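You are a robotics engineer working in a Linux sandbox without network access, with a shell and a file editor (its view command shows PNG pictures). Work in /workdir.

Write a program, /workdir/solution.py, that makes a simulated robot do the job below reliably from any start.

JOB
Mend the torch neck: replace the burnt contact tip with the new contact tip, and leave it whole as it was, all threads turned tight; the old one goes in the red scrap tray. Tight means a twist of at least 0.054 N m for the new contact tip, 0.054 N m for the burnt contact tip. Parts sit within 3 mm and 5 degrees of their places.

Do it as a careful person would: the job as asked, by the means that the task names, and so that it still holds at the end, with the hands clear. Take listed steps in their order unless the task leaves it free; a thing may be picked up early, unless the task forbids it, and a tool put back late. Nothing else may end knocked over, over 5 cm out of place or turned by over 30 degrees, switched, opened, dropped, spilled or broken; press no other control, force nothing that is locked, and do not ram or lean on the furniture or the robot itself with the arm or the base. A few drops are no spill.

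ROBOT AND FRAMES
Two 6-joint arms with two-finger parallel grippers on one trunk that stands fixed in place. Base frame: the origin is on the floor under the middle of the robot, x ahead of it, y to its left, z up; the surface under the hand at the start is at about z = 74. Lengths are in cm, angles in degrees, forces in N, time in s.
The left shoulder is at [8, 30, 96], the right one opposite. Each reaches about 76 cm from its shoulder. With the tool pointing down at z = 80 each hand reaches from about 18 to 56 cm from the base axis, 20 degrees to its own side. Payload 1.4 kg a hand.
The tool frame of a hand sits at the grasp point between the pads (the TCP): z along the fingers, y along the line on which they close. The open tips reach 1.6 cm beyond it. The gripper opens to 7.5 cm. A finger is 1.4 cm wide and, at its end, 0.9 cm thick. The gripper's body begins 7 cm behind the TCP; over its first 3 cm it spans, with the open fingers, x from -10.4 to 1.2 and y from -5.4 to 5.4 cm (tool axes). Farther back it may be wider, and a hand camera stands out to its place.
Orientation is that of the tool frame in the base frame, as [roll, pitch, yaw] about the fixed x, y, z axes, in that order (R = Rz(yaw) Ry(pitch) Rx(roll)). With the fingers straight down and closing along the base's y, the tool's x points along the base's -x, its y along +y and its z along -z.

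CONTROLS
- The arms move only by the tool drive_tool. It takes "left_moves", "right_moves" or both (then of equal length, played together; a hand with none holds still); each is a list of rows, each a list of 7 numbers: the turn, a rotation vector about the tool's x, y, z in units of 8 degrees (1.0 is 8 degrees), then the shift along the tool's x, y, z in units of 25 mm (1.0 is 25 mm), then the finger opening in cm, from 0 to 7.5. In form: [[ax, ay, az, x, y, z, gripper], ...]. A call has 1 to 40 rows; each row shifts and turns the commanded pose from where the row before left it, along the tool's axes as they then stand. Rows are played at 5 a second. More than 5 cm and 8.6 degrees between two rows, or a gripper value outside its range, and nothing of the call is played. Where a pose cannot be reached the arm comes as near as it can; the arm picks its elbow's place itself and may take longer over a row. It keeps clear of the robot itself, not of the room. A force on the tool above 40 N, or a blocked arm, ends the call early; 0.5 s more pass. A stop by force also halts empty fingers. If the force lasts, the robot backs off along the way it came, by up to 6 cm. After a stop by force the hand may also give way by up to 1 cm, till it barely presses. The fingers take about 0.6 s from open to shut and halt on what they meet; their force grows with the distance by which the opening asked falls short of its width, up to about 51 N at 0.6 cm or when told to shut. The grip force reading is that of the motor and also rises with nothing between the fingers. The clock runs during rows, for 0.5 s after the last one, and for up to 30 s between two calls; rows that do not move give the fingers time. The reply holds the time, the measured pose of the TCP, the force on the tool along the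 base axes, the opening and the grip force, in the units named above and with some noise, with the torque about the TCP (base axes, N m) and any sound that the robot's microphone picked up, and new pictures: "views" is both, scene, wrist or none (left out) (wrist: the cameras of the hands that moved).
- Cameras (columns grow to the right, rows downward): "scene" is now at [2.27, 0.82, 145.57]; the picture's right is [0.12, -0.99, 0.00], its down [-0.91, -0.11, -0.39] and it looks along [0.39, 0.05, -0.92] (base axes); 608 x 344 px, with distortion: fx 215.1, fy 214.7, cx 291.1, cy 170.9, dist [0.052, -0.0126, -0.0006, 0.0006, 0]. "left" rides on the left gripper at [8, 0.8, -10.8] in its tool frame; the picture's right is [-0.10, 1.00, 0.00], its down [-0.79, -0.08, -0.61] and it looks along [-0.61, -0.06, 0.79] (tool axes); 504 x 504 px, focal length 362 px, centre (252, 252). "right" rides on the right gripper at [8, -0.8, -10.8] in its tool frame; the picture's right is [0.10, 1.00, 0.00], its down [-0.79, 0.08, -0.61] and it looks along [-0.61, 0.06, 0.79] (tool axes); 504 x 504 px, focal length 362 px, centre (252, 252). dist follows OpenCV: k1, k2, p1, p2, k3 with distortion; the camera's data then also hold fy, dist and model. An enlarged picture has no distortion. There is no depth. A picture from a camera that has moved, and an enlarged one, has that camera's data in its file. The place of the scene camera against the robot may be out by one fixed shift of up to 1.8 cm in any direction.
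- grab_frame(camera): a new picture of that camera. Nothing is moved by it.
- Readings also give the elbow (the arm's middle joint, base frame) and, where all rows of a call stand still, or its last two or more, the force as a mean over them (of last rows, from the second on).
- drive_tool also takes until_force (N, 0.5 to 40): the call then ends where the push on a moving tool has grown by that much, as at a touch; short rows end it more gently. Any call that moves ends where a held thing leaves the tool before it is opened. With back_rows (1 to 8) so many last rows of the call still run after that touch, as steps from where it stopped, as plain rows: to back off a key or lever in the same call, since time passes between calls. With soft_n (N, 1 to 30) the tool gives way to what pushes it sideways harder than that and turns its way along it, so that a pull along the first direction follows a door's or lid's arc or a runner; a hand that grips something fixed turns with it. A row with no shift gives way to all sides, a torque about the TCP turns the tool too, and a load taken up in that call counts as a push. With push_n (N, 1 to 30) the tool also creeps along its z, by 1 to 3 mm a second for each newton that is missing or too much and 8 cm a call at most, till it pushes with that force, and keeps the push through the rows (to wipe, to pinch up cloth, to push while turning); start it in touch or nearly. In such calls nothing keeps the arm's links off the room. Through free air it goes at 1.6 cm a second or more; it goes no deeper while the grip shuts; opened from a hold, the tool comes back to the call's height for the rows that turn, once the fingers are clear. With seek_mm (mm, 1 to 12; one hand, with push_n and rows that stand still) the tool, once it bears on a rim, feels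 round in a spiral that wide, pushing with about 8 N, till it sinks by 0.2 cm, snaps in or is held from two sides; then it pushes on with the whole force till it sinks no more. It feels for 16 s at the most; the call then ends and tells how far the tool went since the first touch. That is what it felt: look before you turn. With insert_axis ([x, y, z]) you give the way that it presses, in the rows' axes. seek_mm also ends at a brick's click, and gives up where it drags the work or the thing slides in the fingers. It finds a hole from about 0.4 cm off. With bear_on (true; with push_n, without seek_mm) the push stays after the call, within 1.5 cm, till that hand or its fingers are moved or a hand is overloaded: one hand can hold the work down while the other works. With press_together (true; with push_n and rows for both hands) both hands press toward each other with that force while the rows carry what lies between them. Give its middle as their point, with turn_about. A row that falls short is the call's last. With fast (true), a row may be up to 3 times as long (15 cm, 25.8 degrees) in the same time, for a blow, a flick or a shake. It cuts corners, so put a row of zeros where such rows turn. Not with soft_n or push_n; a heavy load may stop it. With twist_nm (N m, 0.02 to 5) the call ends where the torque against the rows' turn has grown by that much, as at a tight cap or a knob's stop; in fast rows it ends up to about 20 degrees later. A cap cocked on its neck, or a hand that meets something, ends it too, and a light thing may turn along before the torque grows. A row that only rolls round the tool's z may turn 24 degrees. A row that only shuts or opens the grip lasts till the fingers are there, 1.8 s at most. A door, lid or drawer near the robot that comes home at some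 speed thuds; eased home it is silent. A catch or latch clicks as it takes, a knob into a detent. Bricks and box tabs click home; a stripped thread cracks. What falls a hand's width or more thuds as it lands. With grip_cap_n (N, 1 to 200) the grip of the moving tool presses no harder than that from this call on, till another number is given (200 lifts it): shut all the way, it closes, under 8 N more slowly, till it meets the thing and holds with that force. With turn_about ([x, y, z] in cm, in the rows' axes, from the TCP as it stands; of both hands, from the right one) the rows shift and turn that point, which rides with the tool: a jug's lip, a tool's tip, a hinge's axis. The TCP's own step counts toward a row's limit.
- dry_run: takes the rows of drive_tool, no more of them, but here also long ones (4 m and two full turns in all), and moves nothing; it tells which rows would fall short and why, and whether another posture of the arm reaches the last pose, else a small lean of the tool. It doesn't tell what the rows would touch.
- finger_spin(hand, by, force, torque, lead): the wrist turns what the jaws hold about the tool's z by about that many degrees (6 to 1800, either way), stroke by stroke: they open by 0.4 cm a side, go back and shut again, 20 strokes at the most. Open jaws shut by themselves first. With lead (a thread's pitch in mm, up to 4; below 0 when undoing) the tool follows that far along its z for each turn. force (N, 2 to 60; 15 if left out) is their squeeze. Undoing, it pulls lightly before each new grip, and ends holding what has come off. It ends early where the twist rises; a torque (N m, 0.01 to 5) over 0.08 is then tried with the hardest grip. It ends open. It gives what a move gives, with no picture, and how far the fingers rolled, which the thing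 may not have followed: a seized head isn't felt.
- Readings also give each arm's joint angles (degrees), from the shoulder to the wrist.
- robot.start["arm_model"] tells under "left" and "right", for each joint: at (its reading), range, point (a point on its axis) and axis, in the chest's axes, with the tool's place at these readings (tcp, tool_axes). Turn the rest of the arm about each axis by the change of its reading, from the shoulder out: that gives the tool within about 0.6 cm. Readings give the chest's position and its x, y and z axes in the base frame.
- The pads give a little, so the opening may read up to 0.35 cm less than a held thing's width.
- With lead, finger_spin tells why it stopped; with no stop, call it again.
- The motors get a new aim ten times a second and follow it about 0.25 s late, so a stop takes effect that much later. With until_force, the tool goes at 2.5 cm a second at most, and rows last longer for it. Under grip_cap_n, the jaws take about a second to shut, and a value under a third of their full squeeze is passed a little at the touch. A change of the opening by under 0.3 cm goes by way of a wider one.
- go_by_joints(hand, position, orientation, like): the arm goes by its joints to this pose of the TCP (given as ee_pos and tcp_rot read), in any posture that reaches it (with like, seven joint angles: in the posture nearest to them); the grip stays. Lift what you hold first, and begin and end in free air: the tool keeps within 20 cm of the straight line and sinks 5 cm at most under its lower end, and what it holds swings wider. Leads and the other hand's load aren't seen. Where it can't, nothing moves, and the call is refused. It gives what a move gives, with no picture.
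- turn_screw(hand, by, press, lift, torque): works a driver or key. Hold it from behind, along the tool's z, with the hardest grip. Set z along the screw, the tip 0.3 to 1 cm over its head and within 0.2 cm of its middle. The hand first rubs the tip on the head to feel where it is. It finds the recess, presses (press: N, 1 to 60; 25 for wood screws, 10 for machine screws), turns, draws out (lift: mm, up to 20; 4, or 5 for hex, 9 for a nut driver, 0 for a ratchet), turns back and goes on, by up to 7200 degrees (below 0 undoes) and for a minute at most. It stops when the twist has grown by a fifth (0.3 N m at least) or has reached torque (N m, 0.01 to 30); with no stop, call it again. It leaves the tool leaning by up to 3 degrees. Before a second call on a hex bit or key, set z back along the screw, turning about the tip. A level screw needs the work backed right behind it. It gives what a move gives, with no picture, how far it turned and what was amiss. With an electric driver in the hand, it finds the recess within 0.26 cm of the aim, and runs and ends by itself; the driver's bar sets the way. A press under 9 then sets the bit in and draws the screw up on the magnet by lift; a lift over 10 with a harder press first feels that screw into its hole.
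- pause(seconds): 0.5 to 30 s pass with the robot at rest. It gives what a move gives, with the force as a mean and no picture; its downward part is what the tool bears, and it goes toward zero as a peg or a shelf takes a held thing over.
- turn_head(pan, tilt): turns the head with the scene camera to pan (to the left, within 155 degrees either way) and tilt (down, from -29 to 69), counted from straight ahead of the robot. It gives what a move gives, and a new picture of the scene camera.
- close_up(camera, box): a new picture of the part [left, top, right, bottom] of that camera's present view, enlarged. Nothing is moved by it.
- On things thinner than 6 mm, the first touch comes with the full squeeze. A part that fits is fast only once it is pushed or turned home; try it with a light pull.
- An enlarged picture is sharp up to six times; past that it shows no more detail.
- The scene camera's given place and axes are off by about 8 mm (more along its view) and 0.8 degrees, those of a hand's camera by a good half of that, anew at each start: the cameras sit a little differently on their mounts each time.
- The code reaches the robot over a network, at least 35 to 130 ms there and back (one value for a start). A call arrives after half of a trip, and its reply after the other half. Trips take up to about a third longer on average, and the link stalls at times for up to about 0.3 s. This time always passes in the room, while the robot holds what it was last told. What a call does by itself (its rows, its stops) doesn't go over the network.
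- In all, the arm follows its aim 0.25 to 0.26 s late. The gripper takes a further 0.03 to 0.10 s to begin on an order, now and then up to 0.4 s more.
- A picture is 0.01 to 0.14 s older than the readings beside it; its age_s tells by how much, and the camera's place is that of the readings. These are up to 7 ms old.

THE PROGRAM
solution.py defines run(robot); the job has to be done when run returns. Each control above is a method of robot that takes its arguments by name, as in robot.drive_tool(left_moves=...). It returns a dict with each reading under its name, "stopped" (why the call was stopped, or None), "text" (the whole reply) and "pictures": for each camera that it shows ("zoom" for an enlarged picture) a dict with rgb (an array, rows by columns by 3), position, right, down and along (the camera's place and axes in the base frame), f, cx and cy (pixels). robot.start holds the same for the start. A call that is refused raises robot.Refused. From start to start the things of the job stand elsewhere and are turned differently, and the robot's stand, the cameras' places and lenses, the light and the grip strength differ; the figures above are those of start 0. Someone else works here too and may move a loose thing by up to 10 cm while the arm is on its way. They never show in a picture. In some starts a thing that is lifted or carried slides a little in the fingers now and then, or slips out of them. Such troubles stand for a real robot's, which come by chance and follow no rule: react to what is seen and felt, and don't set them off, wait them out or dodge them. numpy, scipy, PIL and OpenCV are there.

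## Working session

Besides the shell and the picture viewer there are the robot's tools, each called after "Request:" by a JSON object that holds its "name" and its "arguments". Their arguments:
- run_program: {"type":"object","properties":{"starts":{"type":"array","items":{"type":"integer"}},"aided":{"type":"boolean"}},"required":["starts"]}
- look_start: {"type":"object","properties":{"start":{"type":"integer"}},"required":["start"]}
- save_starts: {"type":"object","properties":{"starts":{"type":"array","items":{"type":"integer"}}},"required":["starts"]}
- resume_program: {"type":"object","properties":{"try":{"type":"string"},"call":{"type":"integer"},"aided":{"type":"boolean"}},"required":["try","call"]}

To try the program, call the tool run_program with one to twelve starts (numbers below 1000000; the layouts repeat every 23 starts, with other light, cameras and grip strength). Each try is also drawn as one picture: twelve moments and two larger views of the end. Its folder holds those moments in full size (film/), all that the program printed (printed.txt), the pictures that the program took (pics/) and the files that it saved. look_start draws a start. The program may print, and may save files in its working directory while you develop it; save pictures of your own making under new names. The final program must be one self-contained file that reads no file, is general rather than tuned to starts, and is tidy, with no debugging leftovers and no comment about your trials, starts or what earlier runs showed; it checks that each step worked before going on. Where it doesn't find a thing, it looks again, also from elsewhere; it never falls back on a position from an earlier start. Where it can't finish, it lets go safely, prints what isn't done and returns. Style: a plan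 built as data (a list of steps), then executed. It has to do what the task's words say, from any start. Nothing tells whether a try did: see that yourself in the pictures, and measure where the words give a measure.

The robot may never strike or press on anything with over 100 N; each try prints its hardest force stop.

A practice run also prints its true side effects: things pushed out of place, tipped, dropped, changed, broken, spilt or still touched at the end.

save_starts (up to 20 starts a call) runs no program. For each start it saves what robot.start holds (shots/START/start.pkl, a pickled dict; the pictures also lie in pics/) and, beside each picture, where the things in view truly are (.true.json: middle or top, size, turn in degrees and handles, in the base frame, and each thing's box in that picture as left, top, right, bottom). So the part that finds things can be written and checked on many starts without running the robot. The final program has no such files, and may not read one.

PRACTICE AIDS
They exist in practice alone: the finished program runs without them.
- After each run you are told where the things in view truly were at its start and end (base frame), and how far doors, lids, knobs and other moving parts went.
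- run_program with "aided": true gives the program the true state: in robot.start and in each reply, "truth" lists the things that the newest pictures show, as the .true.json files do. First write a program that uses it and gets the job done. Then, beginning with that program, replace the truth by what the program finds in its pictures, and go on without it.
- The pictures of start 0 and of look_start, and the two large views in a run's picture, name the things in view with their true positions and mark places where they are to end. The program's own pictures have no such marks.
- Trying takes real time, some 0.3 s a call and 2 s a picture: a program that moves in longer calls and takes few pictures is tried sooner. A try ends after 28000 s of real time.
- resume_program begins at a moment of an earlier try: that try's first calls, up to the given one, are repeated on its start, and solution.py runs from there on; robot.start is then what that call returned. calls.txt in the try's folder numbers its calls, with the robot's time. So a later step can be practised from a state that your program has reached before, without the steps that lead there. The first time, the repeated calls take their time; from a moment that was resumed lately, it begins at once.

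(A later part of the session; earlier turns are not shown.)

```bash
cd /workdir; d=$(ls -d runs/* | tail -1); cut -c1-200 $d/log.txt
```

```text
finger 2.48 [-0.09 -0.09  1.  ] [0.32 0.44 0.57]
finger 2.48 [ 0.1  -0.08  1.  ] [0.33 0.53 0.72]
finger 7.5 [-0.27 -0.11  1.  ] [0.35 0.6  0.85]
finger 7.5 [ 0.27 -0.06  1.  ] [0.36 0.67 0.97]
#9 t11  [ 41.27 -14.67  95.56] lag [-0.   0.8 -0.2  0.2 -0.4  0.3] f [0.8 0.7 1. ] m [ 0.    0.03 -0.01] o 7.5 0.1
#11 t11 sight NOZZLE q0.95 s0.87 room [ 45.96 -12.03  85.13] [-1.6 -3.5] tool [-2.63  0.5  11.43] [-11.3  -2.1]
calibrate [  0.47   0.19   0.47   1.64   2.32  -0.51   0.14   0.25   0.08  -0.04   0.03  -0.12   0.13   0.08  -0.04  44.88 -13.39] rms 0.10
#12 t16  [ 42.18 -11.97  94.56] lag [-0.1  0.3  0.5 -0.1  0.  -0.1] f [-1.1 -1.1 -0.5] m [-0.02  0.    0.03] o 7.5 0.0
#14 t16 sight NOZZLE q0.93 s0.90 room [ 44.9  -13.76  84.42] [-0.7 -0.3] tool [-0.59  0.01 10.64] [-14.   -1.2]
calibrate [  0.12   0.14   0.46   1.83   1.89  -1.33   0.21   0.22   0.04   0.38   0.13  -0.23   0.41   0.    -0.12  44.44 -13.68] rms 0.23
#15 t19  [ 40.42 -13.48  94.25] lag [ 0.1 -0.2 -0.3  0.3 -0.   0.3] f [-1.1  0.1 -0.1] m [ 0.04  0.01 -0.02] o 7.5 0.0
#17 t19 sight NOZZLE q0.91 s0.94 room [ 44.29 -13.6   84.46] [ 0.  -0.1] tool [ 0.65 -0.05 10.51] [-24.4   0.1]
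calibrate [  0.04  -0.19   0.67   2.21   1.85  -1.97   0.07   0.13  -0.16   0.46   0.09   0.03   0.33  -0.    -0.14  44.22 -13.81] rms 0.28
#18 t24  [ 43.54 -16.47  94.57] lag [ 0.1  0.9 -0.4  0.4  0.   0.1] f [1.5 1.3 0.1] m [-0.02 -0.02 -0.01] o 7.5 0.1
#20 t24 sight NOZZLE q0.91 s0.92 room [ 44.02 -13.47  84.47] [ 0.  -0.1] tool [-0.4  -0.03 10.54] [-14.3   0.7]
calibrate [ -0.07   0.12   0.47   2.11   1.87  -2.52   0.18  -0.07  -0.35   0.63   0.08  -0.11   0.18   0.06  -0.17  44.25 -13.75] rms 0.48
#21 t28  [ 42.33 -16.37  94.69] lag [-0.2  0.6 -0.2  0.3 -0.1 -0.2] f [0.5 1.  0. ] m [-0.01  0.03  0.  ] o 7.5 0.1
#23 t28 sight NOZZLE q0.93 s0.91 room [ 44.24 -13.82  84.4 ] [ 0. -0.] tool [-1.83  0.2  10.62] [-7.4  0.4]
calibrate [ -0.03   0.13   0.52   2.02   1.87  -2.57   0.17  -0.03  -0.35   0.6    0.08  -0.14   0.17   0.06  -0.17  44.24 -13.73] rms 0.45
#24 t32  [ 41.54 -14.99  93.86] lag [-0.1  0.   0.3 -0.4  0.  -0.2] f [0.2 0.3 1. ] m [ 0.02  0.   -0.02] o 7.5 0.0
#26 t32 sight NOZZLE q0.95 s0.93 room [ 44.19 -13.7   84.39] [0.  0.1] tool [-0.38  0.13  9.91] [-14.9   0. ]
calibrate [ -0.03   0.26   0.5    2.02   1.86  -2.62   0.12  -0.08  -0.44   0.6    0.07  -0.16   0.15   0.06  -0.17  44.26 -13.71] rms 0.44
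#27 t35  [ 43.67 -14.05  90.52] lag [-0.2  0.2  0.5 -0.  -0.   0.1] f [-0.5 -0.6 -0.6] m [0.01 0.01 0.  ] o 7.5 0.2
#28 t35 sight NOZZLE q0.95 s0.93 room [ 44.19 -13.72  84.39] [-0.  0.] tool [0.92 0.09 6.09] [-14.1   0.1]
miss [-0.88  0.02  3.15  0.13 -0.42  0.01]
miss [-0.2  -0.23  0.41 -0.11 -0.08 -0.01]
miss [-0.23 -0.03  0.49 -0.03 -0.06 -0.47]
miss [-0.26  0.19  0.58  0.05 -0.05 -0.82]
miss [-0.23 -0.01  0.49 -0.03 -0.06 -0.36]
miss [-0.24 -0.28  0.61 -0.11 -0.08 -0.19]
#35 t45 sight NOZZLE q0.93 s0.93 room [ 44.15 -13.75  84.36] [ 0. -0.] tool [ 0.53 -0.05  3.48] [-14.8   0.1]
#36 t48 shut [ 43.81 -13.92  87.87] lag [ 0.   0.   0.  -0.   0.2  0.2] f [-0.1  0.   0.7] m [-0.02 -0.02 -0.03] o 2.38 53.1
#37 t48 sight NOZZLE q0.85 s0.88 room [ 44.16 -13.75  84.36] [0.  0.1] tool [0.53 0.01 3.48] [-14.8   0. ]
#38 t50 pull 0.4 [ 43.8  -13.93  88.  ] lag [ 0.   1.7  1.5 -1.8  0.   0. ] f [ 0.6  0.1 -4.9] m [ 0.02 -0.08 -0.04] o 2.38 52.8
#39 t51 pull 0.8 [ 43.79 -13.92  88.04] lag [ 0.   2.   1.9 -2.4 -0.  -0. ] f [ 1.4 -0.7 -6.6] m [ 0.04 -0.06 -0.01] o 2.38 53.0
#40 t53 pull 1.2 [ 43.76 -13.93  88.06] lag [ 0.   2.2  2.5 -3.1 -0.  -0. ] f [  0.4  -0.2 -10.9] m [ 0.04 -0.06  0.02] o 2.38 52.9
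#41 t54 pull 1.6 [ 43.71 -13.94  88.15] lag [ 0.   2.4  3.  -3.6 -0.  -0. ] f [ -2.   -0.5 -12.5] m [ 0.06 -0.04 -0.02] o 2.38 52.5
#42 t55 pull 2.0 [ 43.7  -13.94  88.28] lag [-0.   2.6  3.3 -4.  -0.   0. ] f [ -0.7   0.5 -13.3] m [ 0.04 -0.06  0.  ] o 2.38 53.6
#43 !! drive_tool None ['heard: pop']
#43 t56 pull 2.4 [ 43.65 -13.99  89.82] lag [ 0.1  2.1  1.4 -1.3  0.1  0.1] f [ 1.   0.6 -2.2] m [ 0.01 -0.05 -0.02] o 2.38 53.1
#45 t56 sight NOZZLE q0.72 s0.88 room [ 43.98 -13.83  86.31] [0.5 0.2] tool [0.51 0.03 3.49] [-14.7  -0.2]
#46 t59 up 3 [ 43.64 -13.96  90.34] lag [-0.1  0.6  0.3 -0.1 -0.1 -0.2] f [ 1.7  0.5 -0.6] m [-0.03 -0.03 -0.04] o 2.38 53.0
#47 t61 up 4.5 [ 43.57 -14.    91.9 ] lag [ 0.   0.   1.  -0.5  0.1  0.3] f [ 0.   0.5 -1.5] m [ 0.04  0.02 -0.01] o 2.38 52.4
#48 t63 up 6 [ 43.52 -14.01  93.48] lag [-0.   0.3  0.4  0.2 -0.1 -0.3] f [-0.7 -0.3 -0.5] m [0.01 0.05 0.03] o 2.38 53.2
#49 t65 up 7.5 [ 43.52 -14.08  95.01] lag [-0.   0.3  0.4  0.4  0.2  0.1] f [ 0.1  0.1 -0.8] m [0.01 0.03 0.01] o 2.38 52.4
#51 t65 sight NOZZLE q0.72 s0.91 room [ 43.83 -13.92  91.5 ] [0.9 0.4] tool [0.51 0.03 3.5 ] [-14.7  -0.2]
#56 t77  [ 35.77 -19.92  78.51] lag [ 0.   0.  -0.   0.1  0.  -0.1] f [0.5 0.  0.3] m [-0.01  0.02 -0.01] o 2.38 53.3
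#57 t80 down [ 35.21 -20.04  77.55] lag [-0.  -0.9  0.2  1.7  0.1  0.2] f [-3.   0.5  5.4] m [-0.01 -0.01 -0.01] o 2.38 53.0
#58 t80 sight NOZZLE q0.71 s0.91 room [ 35.53 -19.86  74.04] [0.9 0.1] tool [0.5  0.04 3.5 ] [-14.7  -0.3]
#59 t83 open [ 35.62 -19.88  77.57] lag [-0.  -0.9  0.2  0.7  0.1  0.1] f [-0.9  0.8  0.8] m [ 0.    0.02 -0.02] o 7.46 0.0
#60 t83 sight NOZZLE q0.78 s0.93 room [ 35.53 -19.85  74.02] [0.1 0. ] tool [0.99 0.07 3.41] [-14.9  -0. ]
#62 t90  [ 41.54 -15.08  93.65] lag [ 0.   0.5  0.1 -0.3 -0.   0. ] f [ 0.   0.1 -0.7] m [ 0.01 -0.01  0.01] o 7.46 0.1
#63 view neck=[ 44.19 -13.72  84.39] opening=7.46 t=89.6
#64 t94  [ 38.64 -15.98  87.55] lag [ 0.1 -0.1  0.2 -0.4 -0.3 -0.1] f [-0.1  0.4  0.4] m [ 0.   -0.01  0.02] o 7.46 0.1
#65 view neck=[ 44.19 -13.72  84.39] opening=7.46 t=93.9
#66 t96  [ 40.26 -16.86  88.63] lag [ 0.2  0.4  0.2 -0.  -0.1  0.1] f [-0.6  0.5  0.1] m [ 0.   -0.01  0.01] o 7.46 0.1
#67 view neck=[ 44.19 -13.72  84.39] opening=7.46 t=96.3
#68 t98  [ 39.54 -15.91  90.55] lag [ 0.   0.6  0.2 -0.  -0.1 -0. ] f [ 0.6 -0.1 -0.4] m [-0.01  0.01  0.02] o 7.46 0.1
#69 view neck=[ 44.19 -13.72  84.39] opening=7.46 t=98.4
#70 t102  [ 42.33 -12.82  92.7 ] lag [ 0.   0.6 -0.3  0.3 -0.1 -0.1] f [-1.1 -1.  -1.1] m [0.01 0.01 0.  ] o 7.46 0.1
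#71 view neck=[ 44.19 -13.72  84.39] opening=7.46 t=101.5
#72 t106  [ 43.57 -15.38  92.81] lag [-0.   0.4 -0.1 -0.  -0.1  0.1] f [-1.1  0.   0. ] m [ 0.01 -0.03  0.03] o 7.46 0.0
#73 view neck=[ 44.19 -13.72  84.39] opening=7.46 t=105.8
#74 t109  [ 44.28 -14.07  90.83] lag [-0.3  0.3 -0.1  0.1 -0.3 -0.3] f [ 0.2 -0.9 -0.1] m [ 0.01 -0.01  0.02] o 7.46 0.0
#75 view neck=[ 44.19 -13.72  84.39] opening=7.46 t=108.6
```

```bash
cd /workdir && ls && ls src tools tmp runs
```

```text
__pycache__
pics
runs
shots
solution.py
src
start0
tmp
tools
runs:
002_start1
004_start0
005_start1
005_start12
005_start2
005_start22
005_start3
005_start5
006_start6
007_start6
008_start6
009_start6
010_start6
011_start6

src:
a_base.py
b_arm.py
c_fit.py
d_eye.py
dbg.py

tmp:
cal.py
e1.py
e2.py
e3.py
e4.py
e5.py
e6.py
fits8.pkl
k.py
m.png
prof.py
t1.py

tools:
build.sh
kin.py
lib0.py
mont.py
vis0.py
```

```bash
cd /workdir && cat src/a_base.py src/dbg.py src/b_arm.py
```

```text
import itertools
import math

import cv2
import numpy as np
from scipy.ndimage import gaussian_filter1d
from scipy.optimize import least_squares
from scipy.spatial.transform import Rotation

UP = np.array([0.0, 0.0, 1.0])


class Trouble(Exception):
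    """A step did not work out."""


# ---------------------------------------------------------------- geometry

def unit(v):
    return v / np.linalg.norm(v, axis=-1, keepdims=True)


def turn(vector):
    """Rotation matrix of a rotation vector in radians."""
    return cv2.Rodrigues(np.array(vector, float))[0]


def turn_vector(matrix):
    return Rotation.from_matrix(matrix).as_rotvec()


def pose(rotation, position):
    out = np.eye(4)
    out[:3, :3], out[:3, 3] = rotation, position
    return out


def apply(frame, points):
    return np.asarray(points) @ frame[:3, :3].T + frame[:3, 3]


def shifted(frame, shift):
    return pose(frame[:3, :3], frame[:3, 3] + shift)


def swung(frame, pivot, vector):
    """The frame turned about a point of the room."""
    rotation = turn(vector)
    return pose(rotation @ frame[:3, :3], pivot + rotation @ (frame[:3, 3] - pivot))


def blend(a, b, share):
    rotation = a[:3, :3] @ turn(share * turn_vector(a[:3, :3].T @ b[:3, :3]))
    return pose(rotation, a[:3, 3] + share * (b[:3, 3] - a[:3, 3]))


def heading(yaw):
    return np.array([math.cos(math.radians(yaw)), math.sin(math.radians(yaw)), 0.0])


def tool_pose(point, yaw, lean, held=(0.0, 0.0, 0.0)):
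    """Fingers down, leaning toward yaw, with the tool's point `held` at `point`."""
    rotation = turn(UP * math.radians(yaw)) @ turn([0, -math.radians(lean), 0]) @ np.diag([-1.0, 1.0, -1.0])
    return pose(rotation, np.asarray(point) - rotation @ held)


def angle(a, b):
    return math.degrees(math.acos(np.clip(unit(a) @ unit(b), -1, 1)))


def camera_pose(picture):
    axes = np.array([picture["right"], picture["down"], picture["along"]]).T
    return pose(Rotation.from_matrix(axes).as_matrix(), picture["position"])


def pixel(picture, points):
    """Array indices (column, row) of points given in the camera's frame."""
    flat = points[..., :2] / points[..., 2:]
    k = picture.get("dist", (0, 0))
    r2 = (flat ** 2).sum(-1, keepdims=True)
    flat = flat * (1 + k[0] * r2 + k[1] * r2 ** 2)
    return flat * [picture["f"], picture.get("fy", picture["f"])] + [picture["cx"] - 0.5, picture["cy"] - 0.5]


def ray(picture, pixels):
    """Directions (z = 1) in the camera's frame of pixels of an undistorted picture."""
    flat = (np.asarray(pixels, float) + 0.5 - [picture["cx"], picture["cy"]]) / picture["f"]
    return np.concatenate([flat, np.ones_like(flat[..., :1])], -1)


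import pickle, atexit
np.set_printoptions(precision=2, suppress=True, linewidth=180)
LOG = []
LOGF = open("log.txt", "w")
def log(*a):
    print(*a, file=LOGF, flush=True)
def dump():
    pickle.dump(LOG, open("log.pkl", "wb"))
def note(kind, **k):
    arm = k.pop("arm", None)
    if arm is not None:
        k.update(side=arm.side, q=arm.q.copy(), slack=arm.slack.copy(), errors=arm.errors.copy(), opening=arm.opening, camera=arm.camera(), eye=arm.eye(), t=arm.reply["t"])
    for n in list(k):
        if isinstance(k[n], Sighting): k[n] = (k[n].origin, k[n].axis, k[n].quality)
        if isinstance(k[n], Shape): k[n] = [a for a, b in globals().items() if b is k[n]][0]
    if "picture" in k:
        k["picture"] = dict(k["picture"]); k["picture"]["rgb"] = cv2.imencode(".png", k["picture"]["rgb"])[1]
    k["kind"] = kind; k["call"] = CALLS[0]; LOG.append(k)
    if kind == "sight":
        f = Sighting(*k["found"]); w = f.moved(k["camera"]); h = f.moved(k["eye"])
        log(f"#{CALLS[0]} t{k['t']:.0f} sight {k['shape']} q{f.quality:.2f} s{k['score']:.2f} room", w.origin, np.degrees(w.axis[:2]).round(1), "tool", h.origin, np.degrees(h.axis[:2]).round(1))
    elif kind == "calibrate":
        log("calibrate", k["errors"], "rms %.2f" % np.sqrt(np.mean(k["rest"] ** 2)))
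    elif kind == "finger":
        log("finger", k["opening"], k["ray"], np.array(k["widths"]))
    else:
        log(f"#{CALLS[0]}", kind, *[f"{a}={b}" for a, b in k.items() if a not in ("kind", "call", "picture", "q", "slack", "errors", "camera", "eye", "side")])
CALLS = [0]
class Spy:
    def __init__(s, robot):
        s._r = robot; s.start = robot.start; s.Refused = robot.Refused
    def __getattr__(s, name):
        f = getattr(s._r, name)
        def g(**k):
            r = f(**k); CALLS[0] += 1
            if name not in ("close_up", "grab_frame"):
                odd = [l for l in r["text"].split("\n") if not l.startswith(("t:", "left_", "right_", "chest", "head", "right joints", "left joints"))]
                LOG.append(dict(kind="call", call=CALLS[0], name=name, args=k, reply={a: b for a, b in r.items() if a not in ("pictures", "text")}))
                if odd or r["stopped"]: log(f"#{CALLS[0]} !!", name, r["stopped"], odd)
            return r
        return g
def state(arm, tag=""):
    T = arm.tool()
    log(f"#{CALLS[0]} t{arm.reply['t']:.0f} {tag}", T[:3, 3], "lag", (arm.q - arm.aim).round(1) if arm.aim is not None else None, "f", arm.force, "m", arm.moment, "o", arm.opening, arm.reply[arm.side + "_grasp_force"])
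def truth(r, name):
    for t in r.get("truth", []):
        if t["name"] == name and "centre" in t: return np.array(t["centre"])


# ---------------------------------------------------------------- the arm

JOINTS = [0, 1, 3, 4, 5, 6]
FRICTION = np.array([0.4, 1.7, 0.95, 1.1, 1.05, 1.0])    # degrees by which a moving joint trails its aim
SCATTER = np.array([0.12, 0.3, 0.25, 0.2, 0.18, 0.18])   # degrees by which a short move misses
PLAY = np.array([0.17, 0, 0, 0, 0, 0])                   # degrees of backlash to either side
# Errors that are calibrated: joint zeros, sag, camera shift, camera turn.
ERROR_SIZE = np.array([2.0] * 6 + [1.5] * 3 + [0.45] * 3 + [0.5] * 3)


class Arm:
    """One arm: its kinematics, the calibration of its errors, and moves that make up for friction."""

    def __init__(self, robot, side):
        self.robot, self.side = robot, side
        model = robot.start["arm_model"][side]
        chest = np.array(robot.start["chest position"])
        self.zero = np.array(model["at"])[JOINTS]
        self.limits = np.array(model["range"])[JOINTS]
        self.points = np.array(model["point"])[JOINTS] + chest
        self.axes = unit(np.array(model["axis"])[JOINTS])
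        self.home = pose(Rotation.from_matrix(np.array(model["tool_axes"]).T).as_matrix(), model["tcp"] + chest)
        self.mount = np.linalg.inv(self.home) @ camera_pose(robot.start["pictures"][side])
        self.errors = np.zeros(len(ERROR_SIZE))
        self.lag = np.array([FRICTION, FRICTION])
        self.slack = np.zeros(6)
        self.q = self.zero.copy()
        self.aim = None
        self.grip = 7.5
        self.read(robot.start)

    # -- kinematics

    def chain(self, q):
        """Tool pose and Jacobian (per radian) for joint angles."""
        rotation, shift, axes, points = np.eye(3), np.zeros(3), np.empty((6, 3)), np.empty((6, 3))
        for j in range(6):
            axes[j], points[j] = rotation @ self.axes[j], rotation @ self.points[j] + shift
            step = turn(axes[j] * math.radians(q[j] - self.zero[j]))
            rotation, shift = step @ rotation, points[j] + step @ (shift - points[j])
        tool = pose(rotation, shift) @ self.home
        return tool, np.vstack([np.cross(axes, tool[:3, 3] - points).T, axes.T])

    def invert(self, tool, seed):
        """Joint angles near the seed for a tool pose, or None."""
        q, weight = np.array(seed, float), np.array([1, 1, 1, 20, 20, 20.0])
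        for _ in range(30):
            now, jacobian = self.chain(q)
            miss = np.r_[tool[:3, 3] - now[:3, 3], turn_vector(tool[:3, :3] @ now[:3, :3].T)] * weight
            if np.linalg.norm(miss) < 1e-3:
                return q
            jacobian = jacobian * weight[:, None]
            step = np.degrees(np.linalg.solve(jacobian.T @ jacobian + 0.05 * np.eye(6), jacobian.T @ miss))
            q += step * min(1, 20 / np.abs(step).max())
        return None

    def levers(self, q):
        """How much the hand's weight loads the three pitch joints."""
        tool, jacobian = self.chain(q)
        arm = tool[:3, :3] @ [-4.0, 0.0, -11.0]
        return -(jacobian[2] + np.cross(jacobian[3:].T, arm)[:, 2])[1:4] / 30

    def bias(self, q, slack, errors=None):
        """True joint angles less their readings."""
        errors = self.errors if errors is None else errors
        return errors[:6] + np.r_[0, errors[6:9] * self.levers(q), 0, 0] - slack

    def tool(self, q=None):
        """Where the tool truly is."""
        q = self.q if q is None else q
        return self.chain(q + self.bias(q, self.slack))[0]

    def eye(self, errors=None):
        """The hand camera's true pose in the tool's frame."""
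        errors = self.errors if errors is None else errors
        return pose(turn(np.radians(errors[12:15])) @ self.mount[:3, :3], self.mount[:3, 3] + errors[9:12])

    def camera(self):
        return self.tool() @ self.eye()

    def bearing(self, point):
        return math.degrees(math.atan2(point[1] - self.points[0][1], point[0] - self.points[0][0]))

    def seed(self, tool):
        """Joint angles from which the search for a pose converges."""
        bearing = self.bearing(tool[:3, 3])
        yaw = math.degrees(math.atan2(-tool[0, 1], tool[1, 1]))
        roll = (yaw - bearing + 180) % 360 - 180
        return np.array([bearing * self.axes[0][2], 25, 90, 55, 90, roll * self.axes[5][2]])

    def solve(self, tool, seed=None, margin=3.0):
        """Readings at which the tool truly has this pose, well inside the joints' ranges, or None."""
        true = self.invert(tool, self.seed(tool) if seed is None else seed)
        if true is None:
            return None
        q = true - self.bias(true, self.slack)
        q = true - self.bias(q, self.slack)
        inside = (q > self.limits[:, 0] + margin).all() and (q < self.limits[:, 1] - margin).all()
        return q if inside and q[2] > 26 + 2 * margin else None

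    # -- talking to the robot

    def read(self, reply):
        side = self.side
        rough = np.array(reply[side + "_joint angles"])[JOINTS]
        rotation = Rotation.from_euler("xyz", reply[side + "_tcp_rot"], degrees=True).as_matrix()
        fine = self.invert(pose(rotation, reply[side + "_ee_pos"]), rough)
        q = rough if fine is None or np.abs(fine - rough).max() > 1 else fine
        self.slack = np.clip(self.slack + q - self.q, -PLAY, PLAY)
        self.q, self.reply = q, reply
        self.opening = reply[side + "_opening"]
        self.force = np.array(reply[side + "_force"])
        self.moment = np.array(reply[side + "_moment"])

    def anchor(self):
        """Make the commanded pose a known one: the pose that the hand has now."""
        q = np.clip(self.q, self.limits[:, 0] + 1, self.limits[:, 1] - 1)
        tool = self.chain(q)[0]
        euler = Rotation.from_matrix(tool[:3, :3]).as_euler("xyz", degrees=True)
        self.read(self.robot.go_by_joints(hand=self.side, position=tool[:3, 3].tolist(), orientation=euler.tolist()))
        self.aim = q

    def send(self, aims, grip=None, **options):
        """Play joint aims as rows. Returns why the robot stopped early, or None."""
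        if self.aim is None:
            self.anchor()
        grips = np.broadcast_to(self.grip if grip is None else grip, len(aims))
        rows, last = [], self.aim
        for aim, opening in zip(aims, grips):
            aim = np.clip(aim, self.limits[:, 0] + 0.5, self.limits[:, 1] - 0.5)
            for count in itertools.count(1):
                tools = [self.chain(last + (aim - last) * k / count)[0] for k in range(count + 1)]
                steps = [np.linalg.inv(a) @ b for a, b in zip(tools, tools[1:])]
                part = np.array([np.r_[np.degrees(turn_vector(s[:3, :3])) / 8, s[:3, 3] / 2.5, opening] for s in steps])
                if np.linalg.norm(part[:, :3], axis=1).max() < 1.05 and np.linalg.norm(part[:, 3:6], axis=1).max() < 1.9:
                    break
            rows += part.tolist()
            last = aim
        self.aim, self.grip = last, float(grips[-1])
        for first in range(0, len(rows), 40):
            reply = self.robot.drive_tool(**{self.side + "_moves": rows[first:first + 40]}, **options)
            self.read(reply)
            if reply["stopped"] or "out of reach" in reply["text"]:
                self.aim = None
                return reply["stopped"] or "out of reach"
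        return None

    # -- moves

    def led(self, path):
        """Aims that make the joints follow a path of joint angles in spite of their friction."""
        aims, last, way = [], self.q, np.zeros(6)
        for q in path:
            way = np.clip(way + (q - last) / 0.06, -1, 1)
            aims.append(q + way * np.where(way > 0, self.lag[0], self.lag[1]))
            last = q
        return aims

    def follow(self, path, grip=None, **options):
        """Run along a path of joint angles and come to rest at its end."""
        aims = self.led(path)
        return self.send(aims + [aims[-1]] * 2 + [path[-1]], grip, **options)

    def line(self, target, step=1.0, start=None, seed=None):
        """Joint angles along the straight way to a true tool pose, or None."""
        start = self.tool() if start is None else start
        q = self.q if seed is None else seed
        far = np.linalg.norm(target[:3, 3] - start[:3, 3])
        swing = np.degrees(np.linalg.norm(turn_vector(start[:3, :3].T @ target[:3, :3])))
        count, path = max(1, math.ceil(far / step), math.ceil(swing / 4)), []
        for k in range(1, count + 1):
            q = self.solve(blend(start, target, k / count), q, margin=0.5)
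            if q is None:
                return None
            path.append(q)
        return path

    def sweep(self, q, start=None):
        """Joint angles on the direct way between two postures."""
        start = self.q if start is None else start
        far = np.linalg.norm(self.chain(q)[0][:3, 3] - self.chain(start)[0][:3, 3])
        count = max(1, math.ceil(np.abs((q - start) / [4, 4, 5, 5, 5, 7]).max()), math.ceil(far / 2))
        return [start + (q - start) * k / count for k in range(1, count + 1)]

    def slide(self, target, step=1.0, grip=None):
        path = self.line(target, step)
        if path is None:
            raise Trouble("a place is out of the %s arm's reach" % self.side)
        return self.follow(path, grip)

    def miss(self, target, point, tolerance):
        """How far a point of the tool and the tool's attitude are from a target, in units of
        the tolerance (tool x, tool y, height, tilt, yaw), and how the joints change that."""
        now, jacobian = self.chain(self.q + self.bias(self.q, self.slack))
        across = unit(now[:3, 1] * [1, 1, 0])
        scale = np.zeros((6, 6))
        scale[:3, :3] = np.array([np.cross(UP, across), across, UP]) / np.array(tolerance[:3])[:, None]
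        scale[3:, 3:] = np.diag(1 / np.radians([tolerance[3], tolerance[3], tolerance[4]]))
        jacobian[:3] += np.cross(jacobian[3:].T, now[:3, :3] @ point).T
        miss = np.r_[apply(target, point) - apply(now, point), turn_vector(target[:3, :3] @ now[:3, :3].T)]
        return scale @ miss, scale @ jacobian * math.pi / 180

    def nudge(self, miss, jacobian):
        """Move those joints that are likely to leave the least miss, and learn their friction."""
        best, step = np.inf, np.zeros(6)
        for count in range(1, 7):
            for chosen in map(list, itertools.combinations(range(6), count)):
                part = jacobian[:, chosen]
                change = np.linalg.solve(part.T @ part + 0.01 * np.eye(count), part.T @ miss)
                scatter = np.maximum(SCATTER[chosen], 1.6 * SCATTER[chosen] - np.abs(change))
                cost = ((miss - part @ change) ** 2).sum() + ((part * scatter) ** 2).sum()
                if cost < best:
                    best, step = cost, np.zeros(6)
                    step[chosen] = change
        way = np.sign(step)
        before, goal = self.q, self.q + step + np.abs(way) * (way * PLAY - self.slack)
        aim = goal + way * np.where(way > 0, self.lag[0], self.lag[1])
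        self.send([aim] * 3 + [goal])
        for j in np.flatnonzero(way):
            row = int(way[j] < 0)
            trailed = (aim[j] - self.q[j]) * way[j]
            moved = (self.q[j] - before[j]) * way[j] > 0.08
            lag = self.lag[row, j] + (0.4 * (trailed - self.lag[row, j]) if moved else 0.12)
            self.lag[row, j] = np.clip(lag, 0.4 * FRICTION[j], 1.8 * FRICTION[j])

    def settle(self, target, point=(0.0, 0.0, 0.0), tolerance=(0.1, 0.1, 0.15, 1.0, 4.0), tries=10):
        """Nudge the joints till the tool is within the tolerance of a target."""
        for _ in range(tries):
            miss, jacobian = self.miss(target, point, tolerance)
            if np.abs(miss).max() < 1:
                return True
            self.nudge(miss, jacobian)
        return np.abs(self.miss(target, point, tolerance)[0]).max() < 1

    def fingers(self, opening, rows=5, **options):
        """Set the opening with the arm at rest."""
        if self.aim is None:
            self.anchor()
        return self.send([self.aim] * rows, opening, **options)

    # -- pictures

    def snap(self):
        return self.robot.grab_frame(camera=self.side)["pictures"][self.side]

    def zoom(self, pixels, border=12):
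        """An enlarged picture that takes in these pixels of the hand camera's view."""
        size = self.robot.start["pictures"][self.side]["rgb"].shape[0]
        low, high = pixels.min(0), pixels.max(0)
        half = int(np.clip((high - low).max() / 2 + border, size / 12, size / 2))
        x, y = np.clip((low + high) / 2, half, size - half).astype(int).tolist()
        return self.robot.close_up(camera=self.side, box=[x - half, y - half, x + half, y + half])["pictures"]["zoom"]
```

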